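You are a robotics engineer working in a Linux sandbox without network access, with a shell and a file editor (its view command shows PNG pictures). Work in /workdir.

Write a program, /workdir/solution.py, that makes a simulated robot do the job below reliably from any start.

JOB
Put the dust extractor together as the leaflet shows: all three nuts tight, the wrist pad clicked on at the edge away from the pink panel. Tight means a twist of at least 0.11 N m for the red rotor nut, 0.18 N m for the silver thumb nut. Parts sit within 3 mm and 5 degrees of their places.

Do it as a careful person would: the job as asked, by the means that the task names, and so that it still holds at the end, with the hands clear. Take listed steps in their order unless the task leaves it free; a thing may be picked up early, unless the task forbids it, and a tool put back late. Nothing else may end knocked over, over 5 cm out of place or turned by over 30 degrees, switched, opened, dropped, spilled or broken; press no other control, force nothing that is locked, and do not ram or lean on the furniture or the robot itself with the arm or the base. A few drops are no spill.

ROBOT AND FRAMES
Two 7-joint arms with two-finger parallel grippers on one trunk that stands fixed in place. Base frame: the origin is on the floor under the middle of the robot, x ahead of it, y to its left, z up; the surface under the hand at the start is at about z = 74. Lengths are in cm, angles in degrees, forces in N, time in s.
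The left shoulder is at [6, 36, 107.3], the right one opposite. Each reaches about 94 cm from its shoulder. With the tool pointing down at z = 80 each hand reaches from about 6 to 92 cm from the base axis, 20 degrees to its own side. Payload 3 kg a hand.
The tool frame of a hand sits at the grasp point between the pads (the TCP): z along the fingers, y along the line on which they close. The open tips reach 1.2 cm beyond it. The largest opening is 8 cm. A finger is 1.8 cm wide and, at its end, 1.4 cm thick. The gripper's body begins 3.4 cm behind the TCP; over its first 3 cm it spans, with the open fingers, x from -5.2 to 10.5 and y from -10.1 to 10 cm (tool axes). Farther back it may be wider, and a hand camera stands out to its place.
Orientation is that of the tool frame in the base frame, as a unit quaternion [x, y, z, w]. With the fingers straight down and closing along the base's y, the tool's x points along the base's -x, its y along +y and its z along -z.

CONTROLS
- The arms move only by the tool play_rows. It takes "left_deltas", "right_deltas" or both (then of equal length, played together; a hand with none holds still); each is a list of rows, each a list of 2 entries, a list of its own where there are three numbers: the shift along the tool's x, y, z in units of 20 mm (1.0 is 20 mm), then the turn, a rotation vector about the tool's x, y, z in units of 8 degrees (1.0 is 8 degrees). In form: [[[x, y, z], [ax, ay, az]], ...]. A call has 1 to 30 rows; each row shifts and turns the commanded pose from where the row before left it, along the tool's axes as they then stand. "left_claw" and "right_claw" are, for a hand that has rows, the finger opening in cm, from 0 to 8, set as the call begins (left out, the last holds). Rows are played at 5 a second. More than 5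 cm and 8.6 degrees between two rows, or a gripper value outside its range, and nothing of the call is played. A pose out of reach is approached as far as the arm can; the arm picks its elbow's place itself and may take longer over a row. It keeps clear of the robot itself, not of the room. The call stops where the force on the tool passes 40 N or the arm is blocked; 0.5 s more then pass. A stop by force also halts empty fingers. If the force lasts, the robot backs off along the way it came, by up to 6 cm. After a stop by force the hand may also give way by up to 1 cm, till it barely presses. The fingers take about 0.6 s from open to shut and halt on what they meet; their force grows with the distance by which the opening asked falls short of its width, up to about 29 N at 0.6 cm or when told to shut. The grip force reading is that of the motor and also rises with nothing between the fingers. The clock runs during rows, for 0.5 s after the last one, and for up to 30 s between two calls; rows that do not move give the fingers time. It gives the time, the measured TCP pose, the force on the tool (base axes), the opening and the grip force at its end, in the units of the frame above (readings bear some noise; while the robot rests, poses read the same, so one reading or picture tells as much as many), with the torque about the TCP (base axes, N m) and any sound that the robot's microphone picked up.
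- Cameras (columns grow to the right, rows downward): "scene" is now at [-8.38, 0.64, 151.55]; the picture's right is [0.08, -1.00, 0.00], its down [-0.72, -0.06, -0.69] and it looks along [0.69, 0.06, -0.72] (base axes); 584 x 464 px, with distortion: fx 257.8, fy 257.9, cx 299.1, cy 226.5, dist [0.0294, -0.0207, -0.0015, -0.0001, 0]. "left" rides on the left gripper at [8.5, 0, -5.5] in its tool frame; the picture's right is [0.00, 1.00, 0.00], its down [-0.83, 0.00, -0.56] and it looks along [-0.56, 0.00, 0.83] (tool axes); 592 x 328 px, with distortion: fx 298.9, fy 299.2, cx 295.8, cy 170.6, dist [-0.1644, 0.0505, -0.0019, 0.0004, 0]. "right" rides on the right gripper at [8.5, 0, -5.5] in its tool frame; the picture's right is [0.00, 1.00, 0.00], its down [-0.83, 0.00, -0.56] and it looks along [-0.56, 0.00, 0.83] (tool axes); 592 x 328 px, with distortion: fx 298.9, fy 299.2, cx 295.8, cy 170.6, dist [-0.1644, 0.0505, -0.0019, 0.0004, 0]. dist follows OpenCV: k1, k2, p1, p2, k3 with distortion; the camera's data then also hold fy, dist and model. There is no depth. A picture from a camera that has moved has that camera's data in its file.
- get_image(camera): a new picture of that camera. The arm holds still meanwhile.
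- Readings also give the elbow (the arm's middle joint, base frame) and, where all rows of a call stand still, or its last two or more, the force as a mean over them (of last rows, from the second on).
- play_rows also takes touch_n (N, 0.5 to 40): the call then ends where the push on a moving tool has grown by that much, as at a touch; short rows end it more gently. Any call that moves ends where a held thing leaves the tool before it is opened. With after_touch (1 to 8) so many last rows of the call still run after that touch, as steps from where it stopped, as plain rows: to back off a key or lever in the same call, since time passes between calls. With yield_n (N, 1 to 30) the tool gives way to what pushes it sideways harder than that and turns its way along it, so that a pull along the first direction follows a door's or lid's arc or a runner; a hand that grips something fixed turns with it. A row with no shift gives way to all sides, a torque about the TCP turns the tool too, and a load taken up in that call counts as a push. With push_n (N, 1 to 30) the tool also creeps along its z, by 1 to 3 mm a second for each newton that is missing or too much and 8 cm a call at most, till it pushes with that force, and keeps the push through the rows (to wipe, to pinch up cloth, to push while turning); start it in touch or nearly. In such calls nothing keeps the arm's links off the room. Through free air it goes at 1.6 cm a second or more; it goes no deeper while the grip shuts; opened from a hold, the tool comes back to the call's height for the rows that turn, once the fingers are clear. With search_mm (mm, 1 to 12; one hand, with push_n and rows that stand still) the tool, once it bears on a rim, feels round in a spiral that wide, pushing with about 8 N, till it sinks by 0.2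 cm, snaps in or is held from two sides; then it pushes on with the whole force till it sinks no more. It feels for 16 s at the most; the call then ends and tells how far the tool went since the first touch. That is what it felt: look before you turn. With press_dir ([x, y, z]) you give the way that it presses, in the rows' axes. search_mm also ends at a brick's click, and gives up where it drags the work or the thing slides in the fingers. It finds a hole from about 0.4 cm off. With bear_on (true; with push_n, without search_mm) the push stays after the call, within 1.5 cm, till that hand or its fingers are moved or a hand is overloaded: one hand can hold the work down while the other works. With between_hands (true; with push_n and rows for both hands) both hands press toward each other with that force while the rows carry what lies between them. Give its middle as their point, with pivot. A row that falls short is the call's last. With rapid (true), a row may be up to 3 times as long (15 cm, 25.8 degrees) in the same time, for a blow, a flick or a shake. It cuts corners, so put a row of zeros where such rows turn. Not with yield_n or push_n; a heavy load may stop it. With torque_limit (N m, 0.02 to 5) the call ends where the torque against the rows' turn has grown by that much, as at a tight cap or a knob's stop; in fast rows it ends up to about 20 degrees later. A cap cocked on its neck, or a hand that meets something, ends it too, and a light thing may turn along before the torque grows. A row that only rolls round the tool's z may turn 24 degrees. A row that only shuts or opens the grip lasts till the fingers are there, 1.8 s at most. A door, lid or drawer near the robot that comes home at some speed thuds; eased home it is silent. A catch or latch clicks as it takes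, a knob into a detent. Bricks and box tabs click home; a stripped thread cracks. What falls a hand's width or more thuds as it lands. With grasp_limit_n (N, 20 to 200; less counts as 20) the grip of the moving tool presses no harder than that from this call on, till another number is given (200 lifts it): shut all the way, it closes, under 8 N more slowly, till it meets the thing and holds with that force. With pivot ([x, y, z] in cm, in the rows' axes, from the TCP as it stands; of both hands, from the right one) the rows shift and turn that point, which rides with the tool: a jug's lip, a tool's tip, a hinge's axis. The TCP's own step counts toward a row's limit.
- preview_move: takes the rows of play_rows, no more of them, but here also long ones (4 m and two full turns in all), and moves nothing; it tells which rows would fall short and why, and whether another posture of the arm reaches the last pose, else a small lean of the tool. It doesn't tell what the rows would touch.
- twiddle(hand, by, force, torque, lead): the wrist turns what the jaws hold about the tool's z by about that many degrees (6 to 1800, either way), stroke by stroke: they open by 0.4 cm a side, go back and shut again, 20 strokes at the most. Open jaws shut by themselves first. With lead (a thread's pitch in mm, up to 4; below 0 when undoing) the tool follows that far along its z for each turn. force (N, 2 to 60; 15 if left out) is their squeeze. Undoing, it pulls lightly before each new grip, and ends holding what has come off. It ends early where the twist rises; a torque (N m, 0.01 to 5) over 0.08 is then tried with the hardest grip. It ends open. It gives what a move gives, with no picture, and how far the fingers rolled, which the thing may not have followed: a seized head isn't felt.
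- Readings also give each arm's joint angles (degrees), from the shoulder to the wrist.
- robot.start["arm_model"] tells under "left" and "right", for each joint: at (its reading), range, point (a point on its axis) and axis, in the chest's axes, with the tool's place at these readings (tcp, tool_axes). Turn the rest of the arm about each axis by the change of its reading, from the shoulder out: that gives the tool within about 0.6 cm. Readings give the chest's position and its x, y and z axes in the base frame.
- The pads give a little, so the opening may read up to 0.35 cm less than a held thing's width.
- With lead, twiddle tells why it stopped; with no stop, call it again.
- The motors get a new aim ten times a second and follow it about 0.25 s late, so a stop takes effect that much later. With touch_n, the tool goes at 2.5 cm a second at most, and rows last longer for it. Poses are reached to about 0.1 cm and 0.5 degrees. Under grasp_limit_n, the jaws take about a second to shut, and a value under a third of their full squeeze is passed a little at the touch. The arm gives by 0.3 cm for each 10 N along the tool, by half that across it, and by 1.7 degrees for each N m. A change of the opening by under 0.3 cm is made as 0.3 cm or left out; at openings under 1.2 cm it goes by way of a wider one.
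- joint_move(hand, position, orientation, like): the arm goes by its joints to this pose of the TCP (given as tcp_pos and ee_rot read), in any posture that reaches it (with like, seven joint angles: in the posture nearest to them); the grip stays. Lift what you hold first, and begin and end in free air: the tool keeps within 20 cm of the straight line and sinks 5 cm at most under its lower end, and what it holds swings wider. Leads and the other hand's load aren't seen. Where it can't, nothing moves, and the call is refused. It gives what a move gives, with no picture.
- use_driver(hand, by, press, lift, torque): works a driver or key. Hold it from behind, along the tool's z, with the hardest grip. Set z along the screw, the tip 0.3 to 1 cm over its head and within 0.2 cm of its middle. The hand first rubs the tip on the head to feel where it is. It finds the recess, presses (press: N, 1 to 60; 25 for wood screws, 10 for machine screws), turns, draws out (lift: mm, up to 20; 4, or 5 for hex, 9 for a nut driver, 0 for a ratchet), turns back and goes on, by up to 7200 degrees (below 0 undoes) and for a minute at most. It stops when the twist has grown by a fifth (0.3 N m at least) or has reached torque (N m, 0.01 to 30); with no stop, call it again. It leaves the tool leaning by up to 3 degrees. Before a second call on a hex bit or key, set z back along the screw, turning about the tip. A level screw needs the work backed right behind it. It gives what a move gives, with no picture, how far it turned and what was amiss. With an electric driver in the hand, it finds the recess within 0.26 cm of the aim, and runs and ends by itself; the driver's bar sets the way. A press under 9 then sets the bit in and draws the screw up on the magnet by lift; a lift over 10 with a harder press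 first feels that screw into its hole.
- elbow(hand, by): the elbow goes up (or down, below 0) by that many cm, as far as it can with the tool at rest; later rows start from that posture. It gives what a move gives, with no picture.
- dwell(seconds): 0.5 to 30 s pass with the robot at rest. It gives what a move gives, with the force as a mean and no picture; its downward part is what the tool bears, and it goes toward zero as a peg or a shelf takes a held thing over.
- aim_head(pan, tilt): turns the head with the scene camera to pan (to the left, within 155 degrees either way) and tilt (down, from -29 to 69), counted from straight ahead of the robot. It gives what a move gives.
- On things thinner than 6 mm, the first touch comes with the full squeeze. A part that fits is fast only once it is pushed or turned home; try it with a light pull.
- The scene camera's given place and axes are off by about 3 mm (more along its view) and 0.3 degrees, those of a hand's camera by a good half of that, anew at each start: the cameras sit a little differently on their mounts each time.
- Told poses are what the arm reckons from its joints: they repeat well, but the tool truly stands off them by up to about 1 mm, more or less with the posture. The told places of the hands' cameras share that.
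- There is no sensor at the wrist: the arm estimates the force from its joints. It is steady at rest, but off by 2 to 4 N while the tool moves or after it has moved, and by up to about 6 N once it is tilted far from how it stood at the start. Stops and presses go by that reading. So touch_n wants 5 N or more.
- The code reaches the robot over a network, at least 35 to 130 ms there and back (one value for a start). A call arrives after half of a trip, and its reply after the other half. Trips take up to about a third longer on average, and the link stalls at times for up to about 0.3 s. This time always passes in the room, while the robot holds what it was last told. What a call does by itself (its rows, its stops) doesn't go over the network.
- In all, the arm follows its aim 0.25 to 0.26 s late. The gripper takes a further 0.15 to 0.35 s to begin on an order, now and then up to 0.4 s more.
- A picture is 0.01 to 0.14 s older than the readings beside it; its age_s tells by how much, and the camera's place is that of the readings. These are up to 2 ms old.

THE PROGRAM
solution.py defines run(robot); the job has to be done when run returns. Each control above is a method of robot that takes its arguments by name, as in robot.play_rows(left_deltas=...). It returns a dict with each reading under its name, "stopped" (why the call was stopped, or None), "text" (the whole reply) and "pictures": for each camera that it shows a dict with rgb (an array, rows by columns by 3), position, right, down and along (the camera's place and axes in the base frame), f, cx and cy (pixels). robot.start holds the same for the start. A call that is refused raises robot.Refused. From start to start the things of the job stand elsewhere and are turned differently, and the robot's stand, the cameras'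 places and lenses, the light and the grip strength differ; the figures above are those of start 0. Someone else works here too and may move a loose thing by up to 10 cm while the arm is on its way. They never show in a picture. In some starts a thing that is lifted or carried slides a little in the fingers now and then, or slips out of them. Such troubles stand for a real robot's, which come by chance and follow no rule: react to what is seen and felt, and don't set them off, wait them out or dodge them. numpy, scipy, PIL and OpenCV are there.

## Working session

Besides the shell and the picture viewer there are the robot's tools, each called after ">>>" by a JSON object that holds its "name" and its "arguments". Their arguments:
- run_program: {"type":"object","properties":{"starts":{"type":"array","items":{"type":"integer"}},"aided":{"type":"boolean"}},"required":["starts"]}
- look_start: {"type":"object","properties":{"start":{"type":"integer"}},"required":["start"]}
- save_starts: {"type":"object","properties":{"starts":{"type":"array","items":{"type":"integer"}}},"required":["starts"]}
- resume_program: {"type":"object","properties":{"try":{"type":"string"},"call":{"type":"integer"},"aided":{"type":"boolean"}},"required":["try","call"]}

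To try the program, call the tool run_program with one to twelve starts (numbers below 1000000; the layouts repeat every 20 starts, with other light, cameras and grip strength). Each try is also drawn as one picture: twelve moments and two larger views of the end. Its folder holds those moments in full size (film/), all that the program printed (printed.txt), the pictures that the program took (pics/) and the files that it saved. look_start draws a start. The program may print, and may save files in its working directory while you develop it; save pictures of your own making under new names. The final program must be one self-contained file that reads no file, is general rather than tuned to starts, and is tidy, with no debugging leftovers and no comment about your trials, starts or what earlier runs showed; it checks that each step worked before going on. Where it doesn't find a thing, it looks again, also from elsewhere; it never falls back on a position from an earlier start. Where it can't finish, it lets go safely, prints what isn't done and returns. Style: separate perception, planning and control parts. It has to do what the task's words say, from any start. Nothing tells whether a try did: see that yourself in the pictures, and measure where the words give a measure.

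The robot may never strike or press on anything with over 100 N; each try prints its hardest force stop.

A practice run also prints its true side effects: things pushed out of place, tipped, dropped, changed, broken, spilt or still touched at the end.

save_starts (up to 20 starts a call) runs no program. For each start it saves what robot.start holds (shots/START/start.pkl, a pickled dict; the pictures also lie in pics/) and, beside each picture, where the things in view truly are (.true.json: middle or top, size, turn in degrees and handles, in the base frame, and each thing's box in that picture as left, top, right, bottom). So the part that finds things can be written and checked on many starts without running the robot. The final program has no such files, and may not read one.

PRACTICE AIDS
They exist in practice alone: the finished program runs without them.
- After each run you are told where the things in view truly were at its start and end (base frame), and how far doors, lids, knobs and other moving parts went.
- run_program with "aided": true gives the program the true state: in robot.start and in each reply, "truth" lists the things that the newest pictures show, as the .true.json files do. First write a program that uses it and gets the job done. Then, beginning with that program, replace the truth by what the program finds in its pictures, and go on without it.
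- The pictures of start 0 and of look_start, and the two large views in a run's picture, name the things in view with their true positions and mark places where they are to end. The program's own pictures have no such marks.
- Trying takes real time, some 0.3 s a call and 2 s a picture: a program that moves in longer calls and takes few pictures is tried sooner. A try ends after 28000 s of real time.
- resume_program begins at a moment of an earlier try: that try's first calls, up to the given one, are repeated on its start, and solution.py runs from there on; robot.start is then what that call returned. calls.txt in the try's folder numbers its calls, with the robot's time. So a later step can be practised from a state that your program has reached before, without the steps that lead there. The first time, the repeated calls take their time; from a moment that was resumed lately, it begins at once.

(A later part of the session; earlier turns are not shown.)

```bash
cd /workdir && cat src/a_geometry.py src/b_models.py
```

```text
"""Assembles the dust extractor with two arms and their hand cameras.

The file has five parts: geometry, the parts' models, perception, planning and
control. Lengths are in cm, angles in degrees, forces in N and twists in N m.
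"""
import functools
import itertools
import re
from dataclasses import dataclass, replace

import cv2
import numpy as np
from scipy import ndimage
from scipy.spatial.transform import Rotation


# ----------------------------------------------------------------------------
# Geometry
# ----------------------------------------------------------------------------

def rotation(vector):
    """Rotation matrix of a rotation vector in degrees."""
    return cv2.Rodrigues(np.radians(np.asarray(vector, float)))[0]


def rotation_vector(matrix):
    return Rotation.from_matrix(matrix).as_rotvec(degrees=True)


def nearest_angle(angle, reference=0.0, period=360.0):
    """The angle, give or take whole periods, that lies nearest the reference."""
    return reference + (angle - reference + period / 2) % period - period / 2


def unit(vectors):
    return vectors / np.maximum(np.linalg.norm(vectors, axis=-1, keepdims=True), 1e-9)


def beyond(vector, length):
    """What is left of a vector when that length is taken off it."""
    return unit(vector) * max(np.linalg.norm(vector) - length, 0)


class Pose:
    """A rigid placement: position p and rotation matrix R."""

    def __init__(self, p=(0, 0, 0), R=np.eye(3)):
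        self.p = np.array(p, float)
        self.R = np.array(R, float)

    @staticmethod
    def level(p, yaw=0.0):
        return Pose(p, rotation([0, 0, yaw]))

    def __matmul__(self, other):
        return Pose(self.apply(other.p), self.R @ other.R)

    def apply(self, points):
        return np.asarray(points, float) @ self.R.T + self.p

    def inverse(self):
        return Pose(-self.R.T @ self.p, self.R.T)

    def shifted(self, by):
        return Pose(self.p + by, self.R)

    def raised(self, by):
        return self.shifted([0, 0, by])

    def gap(self, other):
        """Distance to another pose, seen from above."""
        return np.linalg.norm((self.p - other.p)[:2])

    @property
    def yaw(self):
        return np.degrees(np.arctan2(self.R[1, 0] - self.R[0, 1], self.R[0, 0] + self.R[1, 1]))

    @property
    def tilt(self):
        return np.degrees(np.arccos(np.clip(self.R[2, 2], -1, 1)))


HALF_TURN = Pose.level((0, 0, 0), 180)

# ----------------------------------------------------------------------------
# Models of the parts. A part's origin is the middle of its underside.
# ----------------------------------------------------------------------------

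@dataclass
class Edges:
    """Points on a body's edges, each with its direction and its two faces' normals."""
    point: np.ndarray
    along: np.ndarray
    face1: np.ndarray
    face2: np.ndarray
    smooth: np.ndarray

    def __add__(self, other):
        return Edges(*(np.concatenate(pair) for pair in zip(vars(self).values(), vars(other).values())))

    def where(self, keep):
        return Edges(*(values[keep] for values in vars(self).values()))

    def placed(self, pose):
        directions = (values @ pose.R.T for values in (self.along, self.face1, self.face2))
        return Edges(pose.apply(self.point), *directions, self.smooth)

    def at(self, x=0.0, y=0.0, z=0.0):
        return self.placed(Pose((x, y, z)))

    def paired(self, x, y=0.0):
        return self.at(x, y) + self.at(-x, y)

    def thinned(self, count):
        return self.where(slice(None, None, len(self.point) // count + 1))

    def shown_to(self, eyes):
        """A sharp edge shows if one of its faces does; a smooth one only as an outline."""
        first, second = (eyes @ face.T > (face * self.point).sum(1) for face in (self.face1, self.face2))
        return np.where(self.smooth, first != second, first | second)


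def outline(hx, hy, corner, step):
    """Points and outward normals along a rectangle with round corners."""
    points, normals = [], []
    arc = max(4, round(corner * np.pi / 2 / step)) if corner > 0.1 else 0
    for side in range(4):
        turn = rotation([0, 0, 90 * side])
        out, half = ((hx, hy), (hy, hx))[side % 2]
        margin = half - (corner or 0.25)
        count = round(2 * margin / step)
        local = [([out, margin * ((2 * i + 1) / count - 1), 0], [1, 0, 0]) for i in range(count)]
        for angle in (np.arange(arc) + 0.5) * np.pi / 2 / max(arc, 1):
            normal = np.array([np.cos(angle), np.sin(angle), 0])
            local.append((corner * normal + [out - corner, half - corner, 0], normal))
        points += [turn @ p for p, _ in local]
        normals += [turn @ n for _, n in local]
    return np.array(points), np.array(normals)


TOP, SIDE, FOOT, POCKET, BELOW = (0, 90), (0, 0), (0, -90), (90, 90), (-90, -90)
UP = np.array([0.0, 0.0, 1.0])


def ring(hx, hy, corner, z, slopes=TOP, smooth=False, step=0.5):
    """A level edge, with the body on its left. The slopes are the elevations of its faces' normals."""
    points, out = outline(hx, hy, corner, step)
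    faces = [out * np.cos(a) + UP * np.sin(a) for a in np.radians(slopes)]
    along = np.cross(UP, -out if slopes in (POCKET, BELOW) else out)
    return Edges(points + UP * z, along, *faces, np.full(len(points), smooth))


def circle(radius, z, slopes=TOP, step=0.3):
    return ring(radius, radius, radius, z, slopes, step=step)


def cylinder(radius, heights):
    """The upright outline of a cylinder, whichever side it is seen from."""
    angles, z = (a.ravel() for a in np.meshgrid(np.arange(0, 360, 10), heights))
    out, before, after = (np.stack([np.cos(a), np.sin(a), 0 * a], 1)
                          for a in np.radians([angles, angles - 5, angles + 5]))
    return Edges(out * radius + np.outer(z, UP), np.tile(UP, (len(z), 1)), before, after, np.ones(len(z), bool))


def curve(points):
    """A free edge through these points."""
    points = np.asarray(points, float)
    up = np.tile(UP, (len(points) - 1, 1))
    return Edges((points[1:] + points[:-1]) / 2, unit(np.diff(points, axis=0)), up, up, np.zeros(len(up), bool))


def polar(radius, degrees, z):
    radius, angle, z = np.broadcast_arrays(radius, np.radians(degrees), z)
    return np.stack([radius * np.cos(angle), radius * np.sin(angle), z], -1).reshape(-1, 3)


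def rotor_blades():
    """The edges of the rotor's seven swept blades."""
    out = np.linspace(0.25, 1, 7)
    radius, sweep = 1.7 + 3.9 * out, -11.9 + 13.8 * out
    across = np.linspace(0, 1, 8)
    blade = (curve(polar(radius, sweep, 0.12))
             + curve(polar(5.6, sweep[-1] + 34.8 * across, 0.13 + 0.88 * across))
             + curve(polar(radius, sweep + 35, 0.93 + 0.08 * out)[::-1]))
    return sum((blade.placed(Pose.level((0, 0, 0), 360 / 7 * k)) for k in range(1, 7)), blade)


def bore(height, step):
    return circle(0.31, height, POCKET, step) + circle(0.31, 0, BELOW, step)


def nut_edges(radius, low, high, top):
    rim = circle(radius, high, step=0.25) + circle(radius - 0.02, low, FOOT, step=0.25)
    return rim + cylinder(radius, np.linspace(low + 0.15, high - 0.15, 3)) + bore(top, 0.3) + circle(0.8, 0, BELOW)


def cartridge_edges():
    windows = ring(1.11, 5.81, 0, 1.26, POCKET, step=0.4).paired(1.41)
    behind_tab = (abs(windows.point[:, 0]) < 1) & (abs(windows.point[:, 1]) < 3)
    return ring(2.79, 6.09, 0, 1.26, step=0.4) + windows.where(~behind_tab)


def grille_edges():
    slots = ring(5.99, 4.7, 0, 0.28, POCKET).at(0, -1.3)
    holes, knob = circle(0.33, 0.28, POCKET).paired(STUD_X), circle(0.87, 1.52).at(0, -0.5)
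    return ring(9, 7, 0.85, 0.28) + slots.where(abs(slots.along[:, 1]) > 0.9) + holes + knob


def pad_edges():
    """The pad's base with its two peg holes, and the outlines of its rounded cushion."""
    edges = ring(5.45, 1.5, 0, 0, FOOT, step=0.3) + ring(5.45, 1.5, 0, 0.85, SIDE, step=0.6)
    edges += circle(0.24, 0, BELOW, 0.1).paired(PEG_X)
    for slope in range(-30, 90, 10):
        inset, z = 0.9 * (1 - np.cos(np.radians(slope))), 1.4 + 0.9 * np.sin(np.radians(slope))
        edges += ring(5.51 - inset, 1.61 - inset, max(0.74 - inset, 0.11), z, (slope - 5, slope + 5), True, 0.3)
    return edges


@dataclass(eq=False)
class Kind:
    """What a kind of part looks like and how it is held."""
    name: str
    size: tuple            # half length, half width and height
    period: float          # the turn after which its edges look the same; 0 if it is round
    edges: Edges           # all edges worth fitting
    contour: Edges         # the edges across which its tint falls off
    tint: tuple            # weights of log red, green and blue that set it off from its surroundings
    spots: list            # points that have its colour
    colour: tuple          # the ranges of lightness, red over green and blue over green at these points
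    grip: tuple            # where the TCP holds it
    headings: tuple        # the hand's headings on it, give or take half a turn; none if any will do
    width: float           # the opening that reads when it is held
    opening: float         # the opening with which the fingers come and go

    @property
    def radius(self):
        return self.size[0] if self.size[0] == self.size[1] else np.hypot(*self.size[:2])


class Block:
    """A box, or a cylinder if it is as long as it is wide, of a half length, half width and height."""

    def __init__(self, size, pose):
        self.size, self.pose = size, pose
        self.corner = size[0] if size[0] == size[1] else 0.7

    @property
    def centre(self):
        return self.pose.apply(UP * self.size[2] / 2)

    def extent(self, directions):
        """How far it reaches from its middle along these directions of its own."""
        half = np.array([self.size[0] - self.corner, self.size[1] - self.corner, self.size[2] / 2])
        return abs(directions) @ half + self.corner * np.linalg.norm(directions[..., :2], axis=-1)

    def footprint(self):
        return self.pose.apply(outline(self.size[0] + 0.1, self.size[1] + 0.1, self.corner + 0.1, 1.0)[0])

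    def hull(self):
        foot = self.footprint()
        return np.vstack([foot, foot + self.pose.R[:, 2] * self.size[2]])

    def aside(self, points):
        """How far these points lie outside its footprint; below zero inside."""
        out = abs(self.pose.inverse().apply(points)[..., :2]) - self.size[:2] + self.corner
        return np.linalg.norm(np.maximum(out, 0), axis=-1) + np.minimum(out.max(-1), 0) - self.corner

    def distance(self, points, rise=1.0):
        """How clear of it these points are, beside it or above it; a height counts rise times."""
        return np.maximum(self.aside(points), rise * (self.pose.inverse().apply(points)[..., 2] - self.size[2]))


class Part(Block):
    """One part of a kind, at a pose."""

    def __init__(self, kind, pose):
        super().__init__(kind.size, pose)
        self.kind = kind

    def levelled(self):
        return Part(self.kind, Pose.level(self.centre - UP * self.size[2] / 2, self.pose.yaw))


def spots(xs, ys, z):
    return [(x * i, y * j, z) for x in xs for y in ys for i in (-1, 1) for j in (-1, 1)]


STUD_X, PEG_X = 7.6, 3.5
LIGHT, DARK, MAGENTA = (0, 0, 1), (-1, 0, 0.4), (1, -2, 1)
ANY, NEUTRAL = (-9, 9), ((-0.25, 0.3), (-0.3, 0.25))
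HOUSING_TOP = ring(9, 7, 0.88, 4.53) + circle(6.05, 4.53, POCKET, 0.5)
HOUSING_SIDES = ring(9, 7, 0.88, 0.26, FOOT) + cylinder(0.3, np.arange(5.2, 9, 0.4)).paired(STUD_X)
BLADE_SPOTS = polar([3.2, 4.8], np.add.outer(np.arange(7) * 360 / 7, [11, 17]), 0.55)   # the flat hub can glare
FRAME_BAYS = ring(2.91, 6.2, 0, 2.75, POCKET).paired(3.31) + circle(0.35, 2.75, POCKET).paired(STUD_X)

HOUSING = Kind(
    "housing", (9, 7, 9.3), 180, HOUSING_TOP + HOUSING_SIDES, HOUSING_TOP,
    LIGHT, spots((5.5, 7.5), (4, 6), 4.53), ((-0.2, 9), *NEUTRAL), (0, 0, 4.2), (), 0.55, 2.5)
ROTOR = Kind(
    "rotor", (5.6, 5.6, 1.9), 360 / 7, rotor_blades() + circle(1.7, 1.89) + circle(0.32, 1.89, POCKET), rotor_blades(),
    DARK, BLADE_SPOTS, ((-9, -0.45), ANY, ANY), (0, 0, 2.35), (), 3.3, 5.0)
RED_NUT = Kind(
    "red nut", (1.25, 1.25, 1.1), 0, nut_edges(1.245, 0.27, 1.03, 1.11), circle(1.245, 0.8),
    (1, -1, 0), spots((0.4, 0.7), (0.4, 0.7), 1.05), (ANY, (0.7, 9), (-0.2, 0.9)), (0, 0, 1.35), (), 2.38, 4.0)
SILVER_NUT = Kind(
    "silver nut", (1.3, 1.3, 1.3), 0, nut_edges(1.3, 0.44, 1.23, 1.31),
    circle(1.3, 1.23) + bore(1.3, 0.06),
    LIGHT, spots((0.4, 0.7), (0.4, 0.7), 1.25), ((-0.8, 9), *NEUTRAL), (0, 0, 1.45), (), 2.47, 4.0)
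FRAME = Kind(
    "frame", (9, 7, 2.8), 180, ring(8.98, 6.98, 0.82, 2.75) + ring(8.98, 6.98, 0.82, 0, FOOT) + FRAME_BAYS,
    ring(9.2, 7.2, 0.9, 1.6),
    DARK, spots((7, 8.3), (2, 4, 6), 2.75), ((-9, -0.1), *NEUTRAL), (0, 0, 2.2), (90,), 0.77, 2.6)
CARTRIDGE = Kind(
    "cartridge", (2.8, 6.1, 2.4), 180, cartridge_edges() + ring(2.79, 6.09, 0, 0, FOOT, step=0.4), cartridge_edges(),
    (-1, 0, 1), spots((0.1, 2.65), (4, 5), 1.26), (ANY, (-9, -0.15), (0.05, 9)), (0, 0, 2.65), (90,), 0.53, 2.0)
GRILLE = Kind(
    "grille", (9, 7, 1.6), 180, grille_edges(), ring(9, 7, 0.85, 0.28),
    MAGENTA, spots((7, 8.3), (2, 4, 6), 0.28), ((-0.35, 9), (0.08, 0.6), (-0.3, 0.15)),
    (0, -0.5, 1.65), (90, 65, 115), 1.71, 3.4)
PAD = Kind(
    "wrist pad", (5.5, 1.6, 2.3), 180, pad_edges(), ring(5.4, 1.55, 0.7, 1.6, step=0.3),
    MAGENTA, spots((1, 3, 4.7), (0.5,), 2.3), (ANY, (0.3, 1.2), (0.25, 1.2)), (0, 0, 1.5), (0,), 3.15, 4.7)

# The pad on its back shows its white base.
PAD_FLIP = Pose((0, 0, PAD.size[2]), rotation([180, 0, 0]))
UPTURNED_PAD = replace(PAD, edges=PAD.edges.placed(PAD_FLIP), contour=ring(5.45, 1.5, 0, 2.3, step=0.3), tint=LIGHT,
                       colour=((0, 9), *NEUTRAL))
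# How parts are held that have toppled, so that their usual grip is out of reach.
TOPPLED_HOLDS = {PAD: replace(PAD, width=2.2), CARTRIDGE: replace(CARTRIDGE, grip=(0, 0, 1.8), width=5.52, opening=7.0)}
```

```bash
cd /workdir && cat src/c_view.py src/d_search.py
```

```text
# ----------------------------------------------------------------------------
# Perception
# ----------------------------------------------------------------------------

TABLE, BOARD_TOP = 74.0, 74.8
WORKSPACE = np.array([[22.0, -62.0], [95.0, 62.0]])
FINGER_TIP = [(x, y, z) for x in (-1.05, 1.05) for y in (-0.12, 1.6) for z in (-1.0, 1.3)]
FINGER_ROOT = [(x, y, z) for x in (-1.3, 1.3) for y, z in ((-0.1, -0.6), (1.7, 0.0), (0.2, -4.0), (3.0, -4.0))]


class View:
    """One picture, with its camera's place and the pixels that the hand hides."""

    def __init__(self, picture, tool, opening, mount):
        self.image = cv2.GaussianBlur(picture["rgb"].astype(np.float32), (0, 0), 0.6)
        self.focal = np.array([picture["f"], picture["fy"]])
        self.centre = np.array([picture["cx"], picture["cy"]])
        self.distortion = picture["dist"]
        axes = np.stack([picture[name] for name in ("right", "down", "along")], 1)
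        self.told = Pose(picture["position"], Rotation.from_matrix(axes).as_matrix())
        self.camera = self.told @ mount
        self.tool = tool
        red, green, blue = np.log(self.image + 8).transpose(2, 0, 1)
        lightness = (red + green + blue) / 3 - np.log(np.percentile(self.image.mean(2), 60) + 8)
        self.colour = np.float32(np.stack([lightness, red - green, blue - green], -1))
        self.fields = {}
        self.free = np.zeros(self.image.shape[:2], np.uint8)
        self.free[3:-3, 3:-3] = 1
        for side in (-1, 1):
            for piece in (FINGER_TIP, FINGER_ROOT):
                self.hide(tool.apply((np.array(piece) + [0, opening / 2, 0]) * [1, side, 1]))

    def project(self, points):
        """The pixels at which these points show."""
        local = (points - self.camera.p) @ self.camera.R
        depth = np.maximum(local[..., 2], 0.1)
        x, y = local[..., 0] / depth, local[..., 1] / depth
        k1, k2, p1, p2, k3 = self.distortion
        r2 = np.minimum(x * x + y * y, 3.0)
        gain = 1 + r2 * (k1 + r2 * (k2 + r2 * k3))
        bent = [x * gain + 2 * p1 * x * y + p2 * (r2 + 2 * x * x), y * gain + p1 * (r2 + 2 * y * y) + 2 * p2 * x * y]
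        return np.stack(bent, -1) * self.focal + self.centre

    def hide(self, points):
        """Marks what lies behind the hull of these points as not seen."""
        pixels = np.clip(self.project(points), -5000, 5000).astype(np.int32)
        cv2.fillConvexPoly(self.free, cv2.convexHull(pixels), 0)
        self.fields = {}

    def sample(self, image, pixels):
        pixels = np.clip(pixels, -1000, 2000).astype(np.float32)
        return cv2.remap(image, pixels, None, cv2.INTER_LINEAR, borderMode=cv2.BORDER_REPLICATE)

    def in_picture(self, pixels):
        return np.all((pixels > 0) & (pixels < self.free.shape[::-1]), -1)

    def sees(self, pixels):
        height, width = self.free.shape
        column, row = (np.clip(pixels[..., i], 0, size - 1).astype(int) for i, size in enumerate((width, height)))
        return self.free[row, column] > 0

    def shows(self, part):
        """The share of a part's outline that is in view."""
        return self.sees(self.project(part.hull())).mean()

    def scale_at(self, point):
        """Pixels to the cm."""
        return self.focal[0] / np.linalg.norm(self.camera.p - point)

    def colours(self, points):
        """The colours at those of the points that show."""
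        pixels = self.project(points)
        return self.sample(self.colour, pixels[None])[0][self.sees(pixels)]

    def likeness(self, kind):
        """Two pictures: how well each pixel has the kind's colour (0 to 1), and its tint."""
        if kind not in self.fields:
            low, high = np.float32(kind.colour).T
            off = np.maximum(np.maximum(low - self.colour, self.colour - high), 0).sum(-1)
            self.fields[kind] = np.exp(-(off / 0.2) ** 2), np.log(self.image + 8) @ np.float32(kind.tint)
        return self.fields[kind]

    def edge_field(self, blur):
        """The direction of the picture's edges, as the cosine and sine of twice their angle, blurred."""
        blur = max(1, round(2 * blur)) / 2
        if blur not in self.fields:
            gy, gx = np.gradient(self.image, axis=(0, 1))
            xx, yy, xy = (gx * gx).sum(2), (gy * gy).sum(2), (gx * gy).sum(2)
            doubled = np.stack([xx - yy, 2 * xy], -1) * (self.free / (xx + yy + 8.0 ** 2))[..., None]
            self.fields[blur] = cv2.GaussianBlur(doubled.astype(np.float32), (0, 0), blur)
        return self.fields[blur]

    def trace(self, edges):
        """The edge points that should show, with their pixels and unit normals in the picture."""
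        edges = edges.where(edges.shown_to(self.camera.p))
        pixels = self.project(edges.point)
        run = self.project(edges.point + 0.01 * edges.along) - pixels
        keep = self.sees(pixels)
        return edges.point[keep], pixels[keep], unit(run[keep])[:, ::-1] * [1, -1]

    def nearest_edges(self, pixels, normals, reach):
        """For each pixel: how far along its normal the picture has an edge, and how clear that is (0 to 1)."""
        steps = np.arange(-reach - 1.0, reach + 1.01, 0.5)
        line = pixels[:, None] + steps[:, None] * normals[:, None]
        beside = (normals[:, ::-1] * [1, -1])[:, None]
        left, centre, right = (self.sample(self.image, line + k * beside) for k in (-1.2, 0, 1.2))
        colours = (left + centre + right) / 3
        slope = np.linalg.norm(colours[:, 2:] - colours[:, :-2], axis=2)
        sideways = np.linalg.norm(left - right, axis=2)[:, 2:-2] / 2.4
        before, middle, after = slope[:, :-2], slope[:, 1:-1], slope[:, 2:]
        peak = (middle >= before) & (middle > after)
        merit = peak * np.sqrt(middle) * np.exp(-0.5 * (steps[2:-2] / (0.7 * reach)) ** 2)
        pick = np.arange(len(pixels)), merit.argmax(1)
        before, middle, after = before[pick], middle[pick], after[pick]
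        offset = steps[2:-2][pick[1]] + 0.25 * (after - before) / np.maximum(2 * middle - before - after, 1e-6)
        found = peak[pick]
        return np.where(found, offset, 0.0), found * middle ** 2 / (middle ** 2 + (3 * sideways[pick]) ** 2 + 4.0 ** 2)


def edge_equations(view, edges, origin, reach):
    """Pixel offsets to the picture's edges, their clearness and their slopes for the body's and the camera's motion."""
    points, pixels, normals = view.trace(edges)
    if len(points) == 0:
        return np.zeros(0), np.zeros(0), np.zeros((0, 12))
    offset, clear = view.nearest_edges(pixels, normals, reach)
    push = np.stack([((view.project(points + 0.01 * axis) - pixels) * normals).sum(1) * 100 for axis in np.eye(3)], 1)
    body = [push, np.radians(np.cross(points - origin, push))]
    camera = [-push @ view.camera.R, -np.radians(np.cross(points - view.camera.p, push)) @ view.camera.R]
    return offset, clear, np.hstack(body + camera)


def fit(edges, start, views, slack, reaches=(5, 3, 2, 2), axes=np.eye(3), mount_slack=None):
    """Moves a model from a starting pose onto the pictures' edges.

    slack says how far it is expected to be off: three shifts and three turns, along the given axes.
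    With mount_slack the camera's seat on the hand is fitted as well and the views are corrected.
    """
    slack = np.r_[slack, mount_slack or np.full(6, 1e-5)]
    change, pose = np.zeros(12), start
    cameras = [view.camera for view in views]
    for reach in reaches:
        placed = edges.placed(pose)
        offset, clear, slopes = map(np.concatenate, zip(*(edge_equations(v, placed, pose.p, reach) for v in views)))
        slopes[:, :3], slopes[:, 3:6] = slopes[:, :3] @ axes, slopes[:, 3:6] @ axes
        step = np.zeros(12)
        for tolerance in np.array([1.0, 0.5, 0.3, 0.25]) * reach:
            weight = clear / (1 + ((offset - slopes @ step) / tolerance) ** 2)
            normal = slopes.T @ (slopes * weight[:, None]) + np.diag(slack ** -2)
            step = np.linalg.solve(normal, slopes.T @ (weight * offset) - change / slack ** 2)
        change += step
        pose = Pose(start.p + axes @ change[:3], rotation(axes @ change[3:6]) @ start.R)
        for view, camera in zip(views, cameras):
            view.camera = camera @ Pose(change[6:9], rotation(change[9:]))
    return pose


def support(edges, pose, view, least=0.0, evenly=False):
    """The share of the model's edges in view that a picture confirms; less if under the least share is in view.

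    With evenly, edges of all directions have to be confirmed, which mere stripes cannot do.
    """
    placed = edges.placed(pose)
    _, pixels, normals = view.trace(placed)
    if len(pixels) < 3:
        return 0.0
    offset, clear = view.nearest_edges(pixels, normals, 3)
    confirmed = clear * np.exp(-0.5 * offset ** 2)
    share = confirmed.mean()
    if evenly:
        found, wanted = (abs(np.linalg.det(normals.T * weights @ normals)) for weights in (confirmed, 1))
        share = min(share, np.sqrt(found / max(wanted, 1e-6)))
    return float(share * len(pixels) / max(len(pixels), least * placed.shown_to(view.camera.p).sum()))


FAINT, LIKELY, SURE = 0.3, 0.45, 0.62   # merits of a sighting


def grid(*spans):
    """All combinations of evenly spaced values; each span is (half range, count)."""
    values = [np.linspace(-half, half, count) if count > 1 else [0.0] for half, count in spans]
    return np.stack(np.meshgrid(*values), -1).reshape(-1, len(spans))


def scan(edges, start, views, shifts, turns, blur, pivot=(0, 0, 0)):
    """Tries all these shifts and turns about a pivot in the body. Returns each turn's best pose, best first."""
    fields = [view.edge_field(blur * view.scale_at(start.p)) for view in views]
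    ranked = []
    for turn in turns:
        R = rotation(turn) @ start.R
        pose = Pose(start.apply(pivot) - R @ pivot, R)
        placed = edges.placed(pose)
        total, count = np.zeros(len(shifts)), 10
        for view, edge_field in zip(views, fields):
            points, _, normals = view.trace(placed)
            if len(points):
                every = len(points) // 90 + 1
                nx, ny = normals[::every].T
                sampled = view.sample(edge_field, view.project(points[::every] + shifts[:, None]))
                total += every * (sampled[..., 0] @ (nx * nx - ny * ny) + sampled[..., 1] @ (2 * nx * ny))
                count += len(points)
        ranked.append((total.max() / count, pose.shifted(shifts[total.argmax()])))
    return [pose for _, pose in sorted(ranked, key=lambda entry: -entry[0])]


def colour_match(kind, pose, view):
    """The share of the kind's spots in view that have its colour."""
    if kind is PAD and pose.tilt > 135:
        kind, pose = UPTURNED_PAD, pose @ PAD_FLIP
    pixels = view.project(pose.apply(kind.spots))
    matches = view.sample(view.likeness(kind)[0], pixels[None])[0][view.sees(pixels)]
    telling = 0.85 if kind is UPTURNED_PAD else 1.0   # many things are white
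    return telling * min(1.0, matches.sum() / max(0.8 * len(matches), 1))


def bore_match(nut, view):
    """How clearly the end of a nut that faces the camera shows a dark bore, from 0 to 1."""
    facing = unit(view.camera.p - nut.centre) @ nut.pose.R[:, 2]
    end = UP * nut.size[2] * (facing > 0)
    middle, around = (view.colours(nut.pose.apply(circle(radius, 0).point + end))[:, 0] for radius in (0.11, 0.62))
    if abs(facing) < 0.25 or min(len(middle), len(around)) < 10:
        return 0.0
    return np.clip((np.percentile(around, 10) - middle.mean()) / 0.25, 0, 1)


def agreement(part, view, least=0.0):
    """How well one picture bears a part out, from 0 to 1."""
    kind = part.kind
    return support(kind.edges, part.pose, view, least, kind is SILVER_NUT) * colour_match(kind, part.pose, view)


def merit(part, views):
    """How sure it is that a part lies as given, from 0 to 1. In one view of three or more it may be covered."""
    views = [view for view in views if view.shows(part) > 0.3]
    best = sorted(agreement(part, view, 0.5) for view in views)[len(views) > 2:]
    bored = max([0] + [bore_match(part, view) for view in views]) if part.kind is SILVER_NUT else 1
    return sum(best) / max(len(best), 1.5) * bored


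def distinct(sightings):
    """The sightings, as merit and part, best first and without repeats of one part."""
    kept = []
    for sighting in sorted(sightings, key=lambda entry: -entry[0]):
        if all(other.aside(sighting[1].centre) > 0.3 for _, other in kept):
            kept.append(sighting)
    return kept


def candidates(kind, view, area, floor):
    """Rough level poses at which the picture has the kind's contour, found in a top view of it."""
    cell = np.clip(kind.size[1] / 12, 0.1, 0.3)
    margin = int(kind.radius / cell) + 2
    x, y = np.meshgrid(*(np.arange(a - margin * cell, b + margin * cell, cell) for a, b in zip(*area)), indexing="ij")
    pixels = view.project(np.stack([x, y, np.full_like(x, floor + kind.contour.point[:, 2].mean())], -1))
    blur = 0.4 * cell * view.focal[0] / max(view.camera.p[2] - floor, 10)
    slope = np.stack(np.gradient(view.sample(cv2.GaussianBlur(view.likeness(kind)[1], (0, 0), blur), pixels)), -1)
    slope *= view.sees(pixels)[..., None] / np.sqrt((slope ** 2).sum(-1, keepdims=True) + 0.04 ** 2)
    slope = cv2.GaussianBlur(slope.astype(np.float32), (0, 0), 0.8)

    yaws = np.arange(0, kind.period, 40 / kind.radius) if kind.period else np.zeros(1)
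    scores = []
    for yaw in yaws:
        contour = kind.contour.placed(Pose.level((0, 0, 0), yaw))
        template = np.zeros((2 * margin + 1, 2 * margin + 1, 2), np.float32)
        rows, columns = (np.round(contour.point[:, :2] / cell).astype(int) + margin).T
        np.add.at(template, (rows, columns), np.cross(UP, contour.along)[:, :2] / len(rows))
        scores.append(cv2.matchTemplate(slope, template, cv2.TM_CCORR))
    best, turn = np.max(scores, 0), np.argmax(scores, 0)
    peaks = np.argwhere((best == ndimage.maximum_filter(best, int(kind.size[1] / cell) | 1)) & (best > 0.12))
    peaks = sorted(map(tuple, peaks), key=lambda peak: -best[peak])[:3 if kind.period else 10]
    return [Pose.level([*(area[0] + np.array(peak) * cell), floor], yaws[turn[peak]]) for peak in peaks]


NUT_LEANS = [(0, 0, 0)] + [lean * np.array([np.cos(a), np.sin(a), 0])
                           for lean, count in ((22, 8), (44, 14)) for a in np.arange(count) * 2 * np.pi / count]


def settle(kind, rough, views, depth):
    """Turns a rough pose from the first view, which may be too high by depth, into a fitted part, with its merit."""
    shown = views[:1] + [view for view in views[1:] if view.shows(Part(kind, rough)) > 0.6]
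    towards = views[0].camera.p - rough.p
    if kind.period:
        yaws = grid((0, 1), (0, 1), (25 / kind.radius, 5))
        rough = scan(kind.edges, rough, views[:1], grid((0.75, 7), (0.75, 7), (0, 1)), yaws, 0.12)[0]
        shifts, turns, slack, tries = grid((0.2, 5), (0.2, 5), (0, 1)), yaws / 2, (0.5, 0.5, 0.4, 3, 3, 3), 1
    else:
        shifts, turns, slack, tries = grid((0.6, 9), (0.6, 9), (0, 1)), NUT_LEANS, (0.5, 0.5, 0.2, 10, 10, 0.01), 3
    shifts = np.vstack([shifts - drop * towards / towards[2] for drop in np.arange(0, depth + 0.01, 0.4)])
    starts = scan(kind.edges, rough, shown, shifts, turns, 0.06, UP * kind.size[2] / 2)[:tries]
    parts = [Part(kind, fit(kind.edges, start, shown, slack, (4, 3, 2, 2))) for start in starts]
    return max(((merit(part, views), part) for part in parts), key=lambda entry: entry[0])


def find_level(kind, views, area, floor=BOARD_TOP, depth=BOARD_TOP - TABLE):
    """Parts that rest about level at a floor's height or up to depth lower, as merit and part, best first."""
    sightings = []
    for first in views:
        ordered = [first] + [view for view in views if view is not first]
        for rough in candidates(kind, first, area, floor):
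            known = any(sure > SURE and part.pose.gap(rough) < 1 for sure, part in sightings)
            if not known and colour_match(kind, rough, first) > 0.02:
                sightings.append(settle(kind, rough, ordered, depth))
    return distinct(sightings)


def lookalikes(part):
    """The poses in which a part has much the same outline, the most upright first."""
    kind, R, middle, rolls = part.kind, part.pose.R, UP * part.size[2] / 2, [(0, 0, 0)]
    if kind is PAD:
        across = unit(np.cross(UP, R[:, 0]))
        R, rolls = np.c_[R[:, 0], across, np.cross(R[:, 0], across)], [(roll, 0, 0) for roll in (0, 180, 90, -90)]
    elif kind in (RED_NUT, SILVER_NUT, CARTRIDGE):
        middle, rolls = UP * 0.63 if kind is CARTRIDGE else middle, rolls + [(0, 180, 0)]
    turns = sorted((R @ rotation(roll) for roll in rolls), key=lambda turn: -turn[2, 2])
    return [Pose(part.pose.apply(middle) - turn @ middle, turn) for turn in turns]


def rate(kind, turns, places, view, blur):
    """A rough merit of many poses at once, which forgives errors of about blur."""
    eyes = np.einsum("nij,ni->nj", turns, view.camera.p - places)
    colour, tint = view.likeness(kind)

    def pixels_of(points):
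        return view.project((turns @ np.transpose(points)).transpose(0, 2, 1) + places[:, None])

    def mean(values, pixels, shown):
        seen = view.sees(pixels) & shown
        return (values * seen).sum(1) / (0.7 * seen.sum(1) + 0.3 * shown.sum(1) + 1)

    pixels = pixels_of(kind.spots)
    score = 0.5 * mean(view.sample(colour, pixels), pixels, np.ones(pixels.shape[:2], bool))
    contour = kind.contour.thinned(32)
    inner, outer = (pixels_of(contour.point + side * blur * np.cross(UP, contour.along)) for side in (1, -1))
    contrast = np.tanh((view.sample(tint, inner) - view.sample(tint, outer)) / 0.15)
    score += min(1, 2 * blur) * mean(contrast, outer, contour.shown_to(eyes))
    if blur < 0.13 * kind.size[1] + 0.1:
        edges = kind.edges.thinned(90)
        pixels = pixels_of(edges.point)
        x, y = unit(pixels_of(edges.point + 0.05 * edges.along) - pixels).transpose(2, 0, 1)
        field = view.sample(view.edge_field(0.5 * blur * view.scale_at(places.mean(0))), pixels)
        score += 2 * mean(field[..., 0] * (y * y - x * x) - field[..., 1] * 2 * x * y, pixels, edges.shown_to(eyes))
    return score


class Search:
    """Finds a part in any attitude: many random guesses are rated, and the best are improved by ever finer kicks."""

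    def __init__(self, kind, views, area, floors, barred):
        """floors holds the least and the greatest height of its foot; barred tells where its middle cannot be."""
        self.kind, self.views, self.area, self.floors, self.barred = kind, views, area, floors, barred
        self.middle = UP * kind.size[2] / 2
        self.random = np.random.default_rng(0)

    def depth(self, turns):
        """How far the lowest point lies under the middle."""
        return Block(self.kind.size, Pose()).extent(turns[:, 2])

    def guesses(self, count):
        """Random turns and middles, with level poses on the lowest floor the most common."""
        random, (low, high) = self.random, self.floors
        steepest = random.choice([0, 60, 180 if self.kind.size[1] < 3 else 30], count)
        angles = random.random((count, 3)) * np.c_[np.full(count, 360), steepest, np.full(count, 360)]
        turns = Rotation.from_euler("ZYZ", angles, degrees=True).as_matrix()
        foot = low + random.random(count) * random.choice([min(high - low, 1), high - low], count)
        return turns, np.c_[random.uniform(*self.area, (count, 2)), foot + self.depth(turns)]

    def rate(self, turns, centres, blur):
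        places, foot = centres - turns @ self.middle, centres[:, 2] - self.depth(turns)
        batches = [slice(start, start + 2000) for start in range(0, len(turns), 2000)]
        scores = sum(np.concatenate([rate(self.kind, turns[batch], places[batch], view, blur) for batch in batches])
                     for view in self.views)
        return scores - np.maximum(abs(foot - np.clip(foot, *self.floors)) - 0.3, 0) - 9 * self.barred(centres)

    def improve(self, turns, centres, blur, brood=24):
        """Kicks each pose in several random ways and keeps the best of its brood."""
        shape = len(turns), brood
        kicks = self.random.normal(0, blur, (*shape, 6)) * self.random.uniform(0.2, 1, (*shape, 1))
        kicks[:, 0] = 0
        centres = (centres[:, None] + kicks[..., :3]).reshape(-1, 3)
        swings = Rotation.from_rotvec(kicks[..., 3:].reshape(-1, 3) / (0.6 * self.kind.radius))
        turns = swings.as_matrix() @ turns.repeat(brood, 0)
        scores = self.rate(turns, centres, blur).reshape(-1, brood)
        best = scores.argmax(1) + brood * np.arange(len(scores))
        return turns[best], centres[best], scores.max(1)

    def sightings(self):
        """The best poses found, as merit and part, best first."""
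        blur = min(1.5, 0.35 * self.kind.size[1])
        turns, centres = self.guesses(int(np.clip(np.prod(self.area[1] - self.area[0]) * 120 / blur, 3e4, 4e5)))
        scores = self.rate(turns, centres, blur)
        for keep, blur in zip((600, 300, 150, 80, 40, 20), np.geomspace(blur, 0.1 + 0.008 * self.kind.size[1], 6)):
            order = np.argsort(-scores)[:10 * keep]
            _, group = np.unique(np.round(centres[order, :2] / self.kind.size[1]), return_inverse=True, axis=0)
            crowded = np.array([np.sum(group[:i] == group[i]) for i in range(len(order))]) >= keep / 6
            order = order[~crowded][:keep]
            turns, centres = turns[order], centres[order]
            for _ in range(3):
                turns, centres, scores = self.improve(turns, centres, blur)
        found = self.fitted(Pose(centre - turn @ self.middle, turn) for turn, centre in zip(turns, centres))
        return distinct(found + self.fitted(pose for _, part in found[:3] for pose in lookalikes(part)))

    def fitted(self, starts):
        slack = (0.5, 0.5, 0.5, 5, 5, 5)
        parts = [Part(self.kind, fit(self.kind.edges, start, self.views, slack, (4, 3, 2, 2))) for start in starts]
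        return distinct((merit(part, self.views), part) for part in parts)


def area_around(p, reach):
    """The least and the greatest x and y of a square on the table."""
    return np.clip(p[:2], *WORKSPACE) + np.array([[-reach], [reach]])


def find(kind, looks, floors=(TABLE, BOARD_TOP), barred=lambda centres: False):
    """Sightings of a part, as merit and part, best first. A look holds some views and the area to search in them."""
    sightings = [sighting for views, area in looks for sighting in find_level(kind, views, area)
                 if not barred(sighting[1].centre)]
    if floors[1] > BOARD_TOP + 1 or all(sure < SURE for sure, _ in sightings):
        sightings += [sighting for look in looks for sighting in Search(kind, *look, floors, barred).sightings()]
    if kind is PAD and all(sure < SURE for sure, _ in sightings):
        upturned = find(UPTURNED_PAD, looks, floors, barred)
        sightings += [(sure, Part(PAD, part.pose @ PAD_FLIP)) for sure, part in upturned]
    return [(sure, part) for sure, part in distinct(sightings) if sure > FAINT and not barred(part.centre)]
```

```bash
cd /workdir && cat src/e_scene.py; cat devtail.py
```

```text
STEEP = 8.0      # a nut that seems to lean less than this lies flat
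TOPPLED = 60.0   # a part that leans more than this does not fall back on its underside
NO_TURN = np.zeros((1, 3))


def find_extractor(cover, looks):
    """The housing's pose, found by the topmost large part on it; None if that is not seen."""
    sightings = distinct(sum((find_level(cover.kind, *look, TABLE + cover.seat[2], 0) for look in looks), []))
    if not sightings or sightings[0][0] < LIKELY:
        return None
    pose = sightings[0][1].pose
    return Pose.level([*pose.p[:2], TABLE], pose.yaw)


def find_loose(kinds, looks, likelihood):
    """The likeliest part for each of these kinds. Large ones come first and are then blanked out."""
    parts = []
    for kind in sorted(kinds, key=lambda kind: -kind.radius):
        sightings = distinct((sure * likelihood(part), part) for sure, part in find(kind, looks))
        if sightings and sightings[0][0] > 0:
            parts.append(sightings[0][1].levelled())
            for view in sum((views for views, _ in looks), []):
                view.hide(parts[-1].hull())
    return parts


def find_boards(views, parts):
    """The two largest patches of wood, joined across the parts that lie on them."""
    x, y = np.meshgrid(*(np.arange(low, high, 0.5) for low, high in WORKSPACE.T), indexing="ij")
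    cells = np.stack([x, y, np.full_like(x, BOARD_TOP)], -1)
    wood = np.zeros(x.shape, bool)
    for view in views:
        pixels = view.project(cells)
        warmth = -np.diff(np.log(view.image + 8), axis=2)
        warmth = view.sample(warmth - np.median(warmth, (0, 1)), pixels)
        wood |= view.in_picture(pixels) & np.all(warmth > (0.05, 0.16), -1)
    wood = ndimage.binary_opening(wood, iterations=2)
    laden = np.any([wood] + [part.aside(cells) < 0 for part in parts], 0)
    labels, _ = ndimage.label(ndimage.binary_dilation(laden, iterations=4))
    boards = []
    for label in np.argsort(np.bincount(labels[wood]))[::-1][:2]:
        patch = cells[wood & (labels == label)][:, :2].astype(np.float32)
        if len(patch) > 300:
            middle, (length, width), yaw = cv2.minAreaRect(patch)
            size = length / 2 + 0.25, width / 2 + 0.25, BOARD_TOP - TABLE
            boards.append(Block(size, Pose.level((*middle, TABLE), yaw)))
    return boards


def track(edges, expected, view, slack, trials, axes=np.eye(3), pivot=(0, 0, 0)):
    """Fits a model that should be near a known pose. Returns the pose and the share of its edges that agree.

    Two trials give the shifts and turns of a plain and of a freer move. Each counts only if it fits clearly better.
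    """
    starts = [scan(edges, expected, [view], shifts @ axes.T, turns @ axes.T, 0.1, pivot)[0] for shifts, turns in trials]
    poses = [fit(edges, start, [view], slack, (6, 4, 3, 2, 2), axes) for start in [expected] + starts]
    shares = np.array([support(edges, pose, view) for pose in poses])
    best = np.argmax(shares - [0, 0.06, 0.14])
    return poses[best], shares[best]


def track_level(kind, expected, view):
    """The same for a part that lies level at a known height."""
    shifts = grid((0.9, 13), (0.9, 13), (0, 1))
    trials = (shifts, NO_TURN), (shifts, grid((0, 1), (0, 1), (4.5, 7)))
    return track(kind.edges, expected, view, (0.3, 0.3, 0.1, 0.1, 0.1, 1), trials)


def track_held(kind, expected, view):
    """The same for a part between the fingers, which can sink, slide along the pads and swing between them."""
    slack = (0.3, 0.1, 0.15, 0.5, 0.5 if kind is PAD else 2, 1)
    turns = grid((0, 1), (18, 13), (4, 3) if kind is GRILLE else (0, 1))
    trials = (np.outer(np.linspace(-0.6, 1.6, 12), UP), NO_TURN), (grid((1, 11), (0, 1), (0.9, 10)) + 0.3 * UP, turns)
    return track(kind.edges, expected, view, slack, trials, view.tool.R, expected.inverse().apply(view.tool.p))


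def track_extractor(housing, cover, view):
    """The housing's pose, measured by the topmost large part on it; None if that is not seen."""
    pose, share = track_level(cover.kind, cover.place(housing), view)
    return Pose.level(pose.p - UP * cover.seat[2], pose.yaw) if share > 0.4 else None


def calibrate(kind, pose, views):
    """The camera's true seat on the hand, from views of one part all round; None if they disagree."""
    pose = fit(kind.edges, pose, views, (1, 1, 0.01, 0.01, 0.01, 3), (8, 5, 3, 2, 2), mount_slack=[0.2] * 6)
    if min(support(kind.edges, pose, view) for view in views) < 0.5:
        return None
    return views[0].told.inverse() @ views[0].camera


def shows_pink_panel(housing, view):
    """Whether the housing's wall on its -y side is the pink one."""
    colours = view.colours(housing.apply(grid((5, 11), (0, 1), (0.6, 3)) + [0, -7, 2.3]))
    return np.median(colours[:, 1] + colours[:, 2]) > 0.25


def with_pegs_ahead(grille, view):
    """The grille's pose, turned so that the plain edge with the pegs is on its +y side."""
    across = grid((2.5, 60), (0, 1), (0, 1))
    bands = [view.colours(grille.apply(across + [0, y, 0.28]))[:, 0] for y in (-4.7, 4.7)]
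    slotted, plain = (abs(np.diff(band)).mean() if len(band) > 20 else 0.08 for band in bands)
    return grille if slotted > plain else grille @ HALF_TURN


def refine(part, views):
    """A part's pose from several views. A part that is nearly level is taken to lie flat, on a floor if one is near."""
    kind = part.kind
    slack = (0.4, 0.4, 0.3, 0.5 if kind is PAD else 4, 4, 2)
    part = Part(kind, fit(kind.edges, part.pose, views, slack, (6, 4, 3, 2, 2), part.pose.R))
    if part.pose.tilt > (3 if kind.period else STEEP):
        return part.pose
    pose = part.levelled().pose
    drop = min((pose.p[2] - floor for floor in (TABLE, BOARD_TOP)), key=abs)
    pose = pose.raised(-drop if abs(drop) < 0.35 else 0)
    return fit(kind.edges, pose, views, (0.4, 0.4, 0.01, 0.01, 0.01, 2), (4, 3, 2, 2))


def attitude(part, views):
    """The pose of a part that was found, told apart from those that look like it."""
    poses = [refine(Part(part.kind, pose), views) for pose in lookalikes(part)]
    pose = max(poses, key=lambda pose: merit(Part(part.kind, pose), views) + 0.03 * pose.R[2, 2])
    return with_pegs_ahead(pose, max(views, key=lambda view: view.shows(part))) if part.kind is GRILLE else pose


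def judge_seat(kind, seat, view, play):
    """Whether a part is seen on its seat, or no more than play above it."""
    turns = np.arange(0, kind.period, 4) if kind is ROTOR else [0]
    shifts = grid((0.1, 3), (0.1, 3), (play / 2, 4)) + UP * play / 2
    start = scan(kind.edges, seat, [view], shifts, np.outer(turns, UP), 0.08)[0]
    pose = fit(kind.edges, start, [view], (0.1, 0.1, 0.3, 1, 1, 2), (6, 4, 3, 2, 2))
    sure = agreement(Part(kind, pose), view)
    return sure > 0.35 and pose.gap(seat) < 0.3 and -0.4 < pose.p[2] - seat.p[2] < play + 0.4 and pose.tilt < 4


# ---- dev instrumentation ----
import pickle as _pk, time as _tm, traceback as _tb, builtins as _bi
_LOG=None; _SHOTS=[]; _ST={'tag':'','R':None}
def _log(*a):
    global _LOG
    if _LOG is None: _LOG=open('log.txt','w')
    _LOG.write('%6.1f '%(_ST['R']['clock'] if _ST['R'] else 0)+' '.join(str(x) for x in a)+'\n'); _LOG.flush()
def print(*a):
    import sys
    _log('##',*a); _bi.print(*a)
    if sys.exc_info()[0] and not issubclass(sys.exc_info()[0],Setback): _log(_tb.format_exc()); _bi.print('ERROR',_tb.format_exc()[-600:])
def _ps(p): return '(%.2f %.2f %.2f y%.1f t%.1f)'%(*p.p,p.yaw,p.tilt)
def _truth(word,near=None):
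    T=[t for t in (_ST['R'].get('truth') or []) if t['name'].endswith(word) or (word=='red nut' and t['name']=='red rotor nut') or (word=='silver nut' and t['name']=='silver thumb nut')]
    if near is not None: T=sorted(T,key=lambda t:np.linalg.norm(np.array(t['centre'][:2])-near[:2]))[:1]
    return ' '.join('T[%.1f %.1f %.1f y%.0f t%.0f]'%(*t['centre'][:2],t['foot_top_z'][0],t['yaw'],t['tilt']) for t in T)
_call=Hand.call
def _hcall(self,control,**a):
    _ST['R']=self.readings; _ST['n']=_ST.get('n',0)+1
    r=_call(self,control,**a); s=self.side
    if control=='get_image':
        p=dict(r['pictures'][s]); p.update(tag=_ST['tag'],housing=_ST.get('housing',lambda:None)(),cam=s,truth=r.get('truth'),mount=None if self.mount is None else (self.mount.p,self.mount.R),call=_ST['n'],state={k:v for k,v in self.readings.items() if k not in('pictures','arm_model','truth')})
        import io; from PIL import Image
        b=io.BytesIO(); Image.fromarray(p['rgb']).save(b,'PNG',compress_level=1); p['rgb']=b.getvalue()
        _SHOTS.append(p); _log('   shot',len(_SHOTS)-1,_ST['tag'])
    else:
        ex=[l.split('; the commanded')[0][:170] for l in r['text'].split('\n') if not l.startswith(('left','right','chest','head','clock','stops so'))]
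        o={k.replace(s+'_',''):v for k,v in a.items() if not k.endswith('deltas') and v is not None} if control=='play_rows' else control
        _log('      c%d'%_ST['n'],s[0],len(a.get(s+'_deltas',[])),o or '','p',r[s+'_tcp_pos'],'h%.1f'%heading_of(self.pose),'F',r[s+'_wrist_force'],'Mz',r[s+'_moment'][2],'w',r[s+'_gripper_width'],r[s+'_grip_force'],'j7',r[s+'_joint angles'][6],'ey',r[s+'_elbow'][1],ex or '')
    return r
Hand.call=_hcall
_play=Hand.play
def _hplay(self,*a,**k):
    r=_play(self,*a,**k); d=self.pose.p-self.aim.p
    if np.abs(d).max()>0.12: _log('        off aim',np.round(d,2))
    return r
Hand.play=_hplay
_js=judge_seat
def judge_seat(kind,seat,view,play):
    global fit
    o=fit; got=[]
    fit=lambda *a,**k:(got.append(o(*a,**k)),got[-1])[1]
    r=_js(kind,seat,view,play); fit=o; pose=got[-1]
    _log('   judge',kind.name,'sup %.2f col %.2f'%(support(kind.edges,pose,view),colour_match(kind,pose,view)),np.round(pose.p-seat.p,2),'tilt %.1f'%pose.tilt)
    return r
def _wrapm(name):
    f=getattr(Assembler,name)
    def g(self,*a,**k):
        _ST['housing']=lambda:None if self.scene.housing is None else (self.scene.housing.p,self.scene.housing.R,len(self.scene.done))
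        old=_ST['tag']; _ST['tag']=name+(' '+a[0].kind.name if a and isinstance(a[0],(Step,Part)) else '')
        if name in('complete','survey','let_go','make_room'): _log('>',_ST['tag'],'call',_ST.get('n',0))
        try:
            r=f(self,*a,**k)
            if name=='survey':
                _log('  housing',_ps(self.scene.housing),_truth('housing'))
                for p in self.scene.loose: _log('  loose',p.kind.name,_ps(p.pose))
                for b in self.scene.boards: _log('  board',np.round(b.size,1),_ps(b.pose))
            if name=='locate': _log('  located',_ps(a[0].pose),_truth(a[0].kind.name,a[0].pose.p))
            if name=='tighten': _log('  twist %.3f'%r)
            if name=='is_seated': _log('  seated',r,_truth(a[0].kind.name,a[0].place(self.scene.housing).p),_truth('housing'))
            if name=='insert': _log('  inserted at',_ps(self.hand.pose@self.in_hand))
            return r
        finally: _ST['tag']=old
    setattr(Assembler,name,g)
for _n in 'complete survey calibrate find_pink_panel look_down is_seated inspect locate make_room aim insert tighten let_go'.split():
    if hasattr(Assembler,_n): _wrapm(_n)
def _wrapf(name,fmt):
    f=globals()[name]
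    def g(*a,**k):
        t=_tm.process_time(); r=f(*a,**k); _log('  ',name,fmt(r,*a),'%.1fs'%(_tm.process_time()-t) if _tm.process_time()-t>1 else ''); return r
    globals()[name]=g
_wrapf('track_level',lambda r,k,e,v:'%s %s %.2f moved %.2f %s'%(k.name,_ps(r[0]),r[1],r[0].gap(e),_truth(k.name)))
_wrapf('track_held',lambda r,k,e,v:'%s %s %.2f d%s %s'%(k.name,_ps(r[0]),r[1],np.round((r[0].p-e.p)@v.tool.R,2),_truth(k.name,e.p)))
_wrapf('find',lambda r,k,*a:k.name+' '+' '.join('%.2f%s'%(m,_ps(p.pose)) for m,p in r[:3]))
_wrapf('best_grasp',lambda r,sc,arm,st,p,*a:'%s %s heading %.0f lean %.0f open %.1f drawback %.0f crowd %.0f strain %.0f'%(_ps(p.pose),_truth(p.kind.name,p.pose.p),heading_of(r.tool),lean_of(r.tool),r.opening,r.drawback,crowding(sc,p,r.tool,r.opening),arm.strain(r.tool)))
_wrapf('laying',lambda r,sc,arm,p,ih:'%s lean %.0f part %s crowd %.0f strain %.0f'%(np.round(r.p,1),lean_of(r),_ps(r@ih),crowding(sc,p,r.raised(.6),p.kind.opening),arm.strain(r)))
_wrapf('slide_plan',lambda r,*a:str(r))
_run=run
def run(robot):
    try: _run(robot)
    except Exception: _log(_tb.format_exc()); raise
    finally: _pk.dump(_SHOTS,open('shots.pkl','wb'))
```

```bash
cd /workdir && ./mk final && cp -r src old/src_v6 && awk 'length>120' solution.py | wc -l && wc -l solution.py
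```

```text
0
1925 solution.py
```

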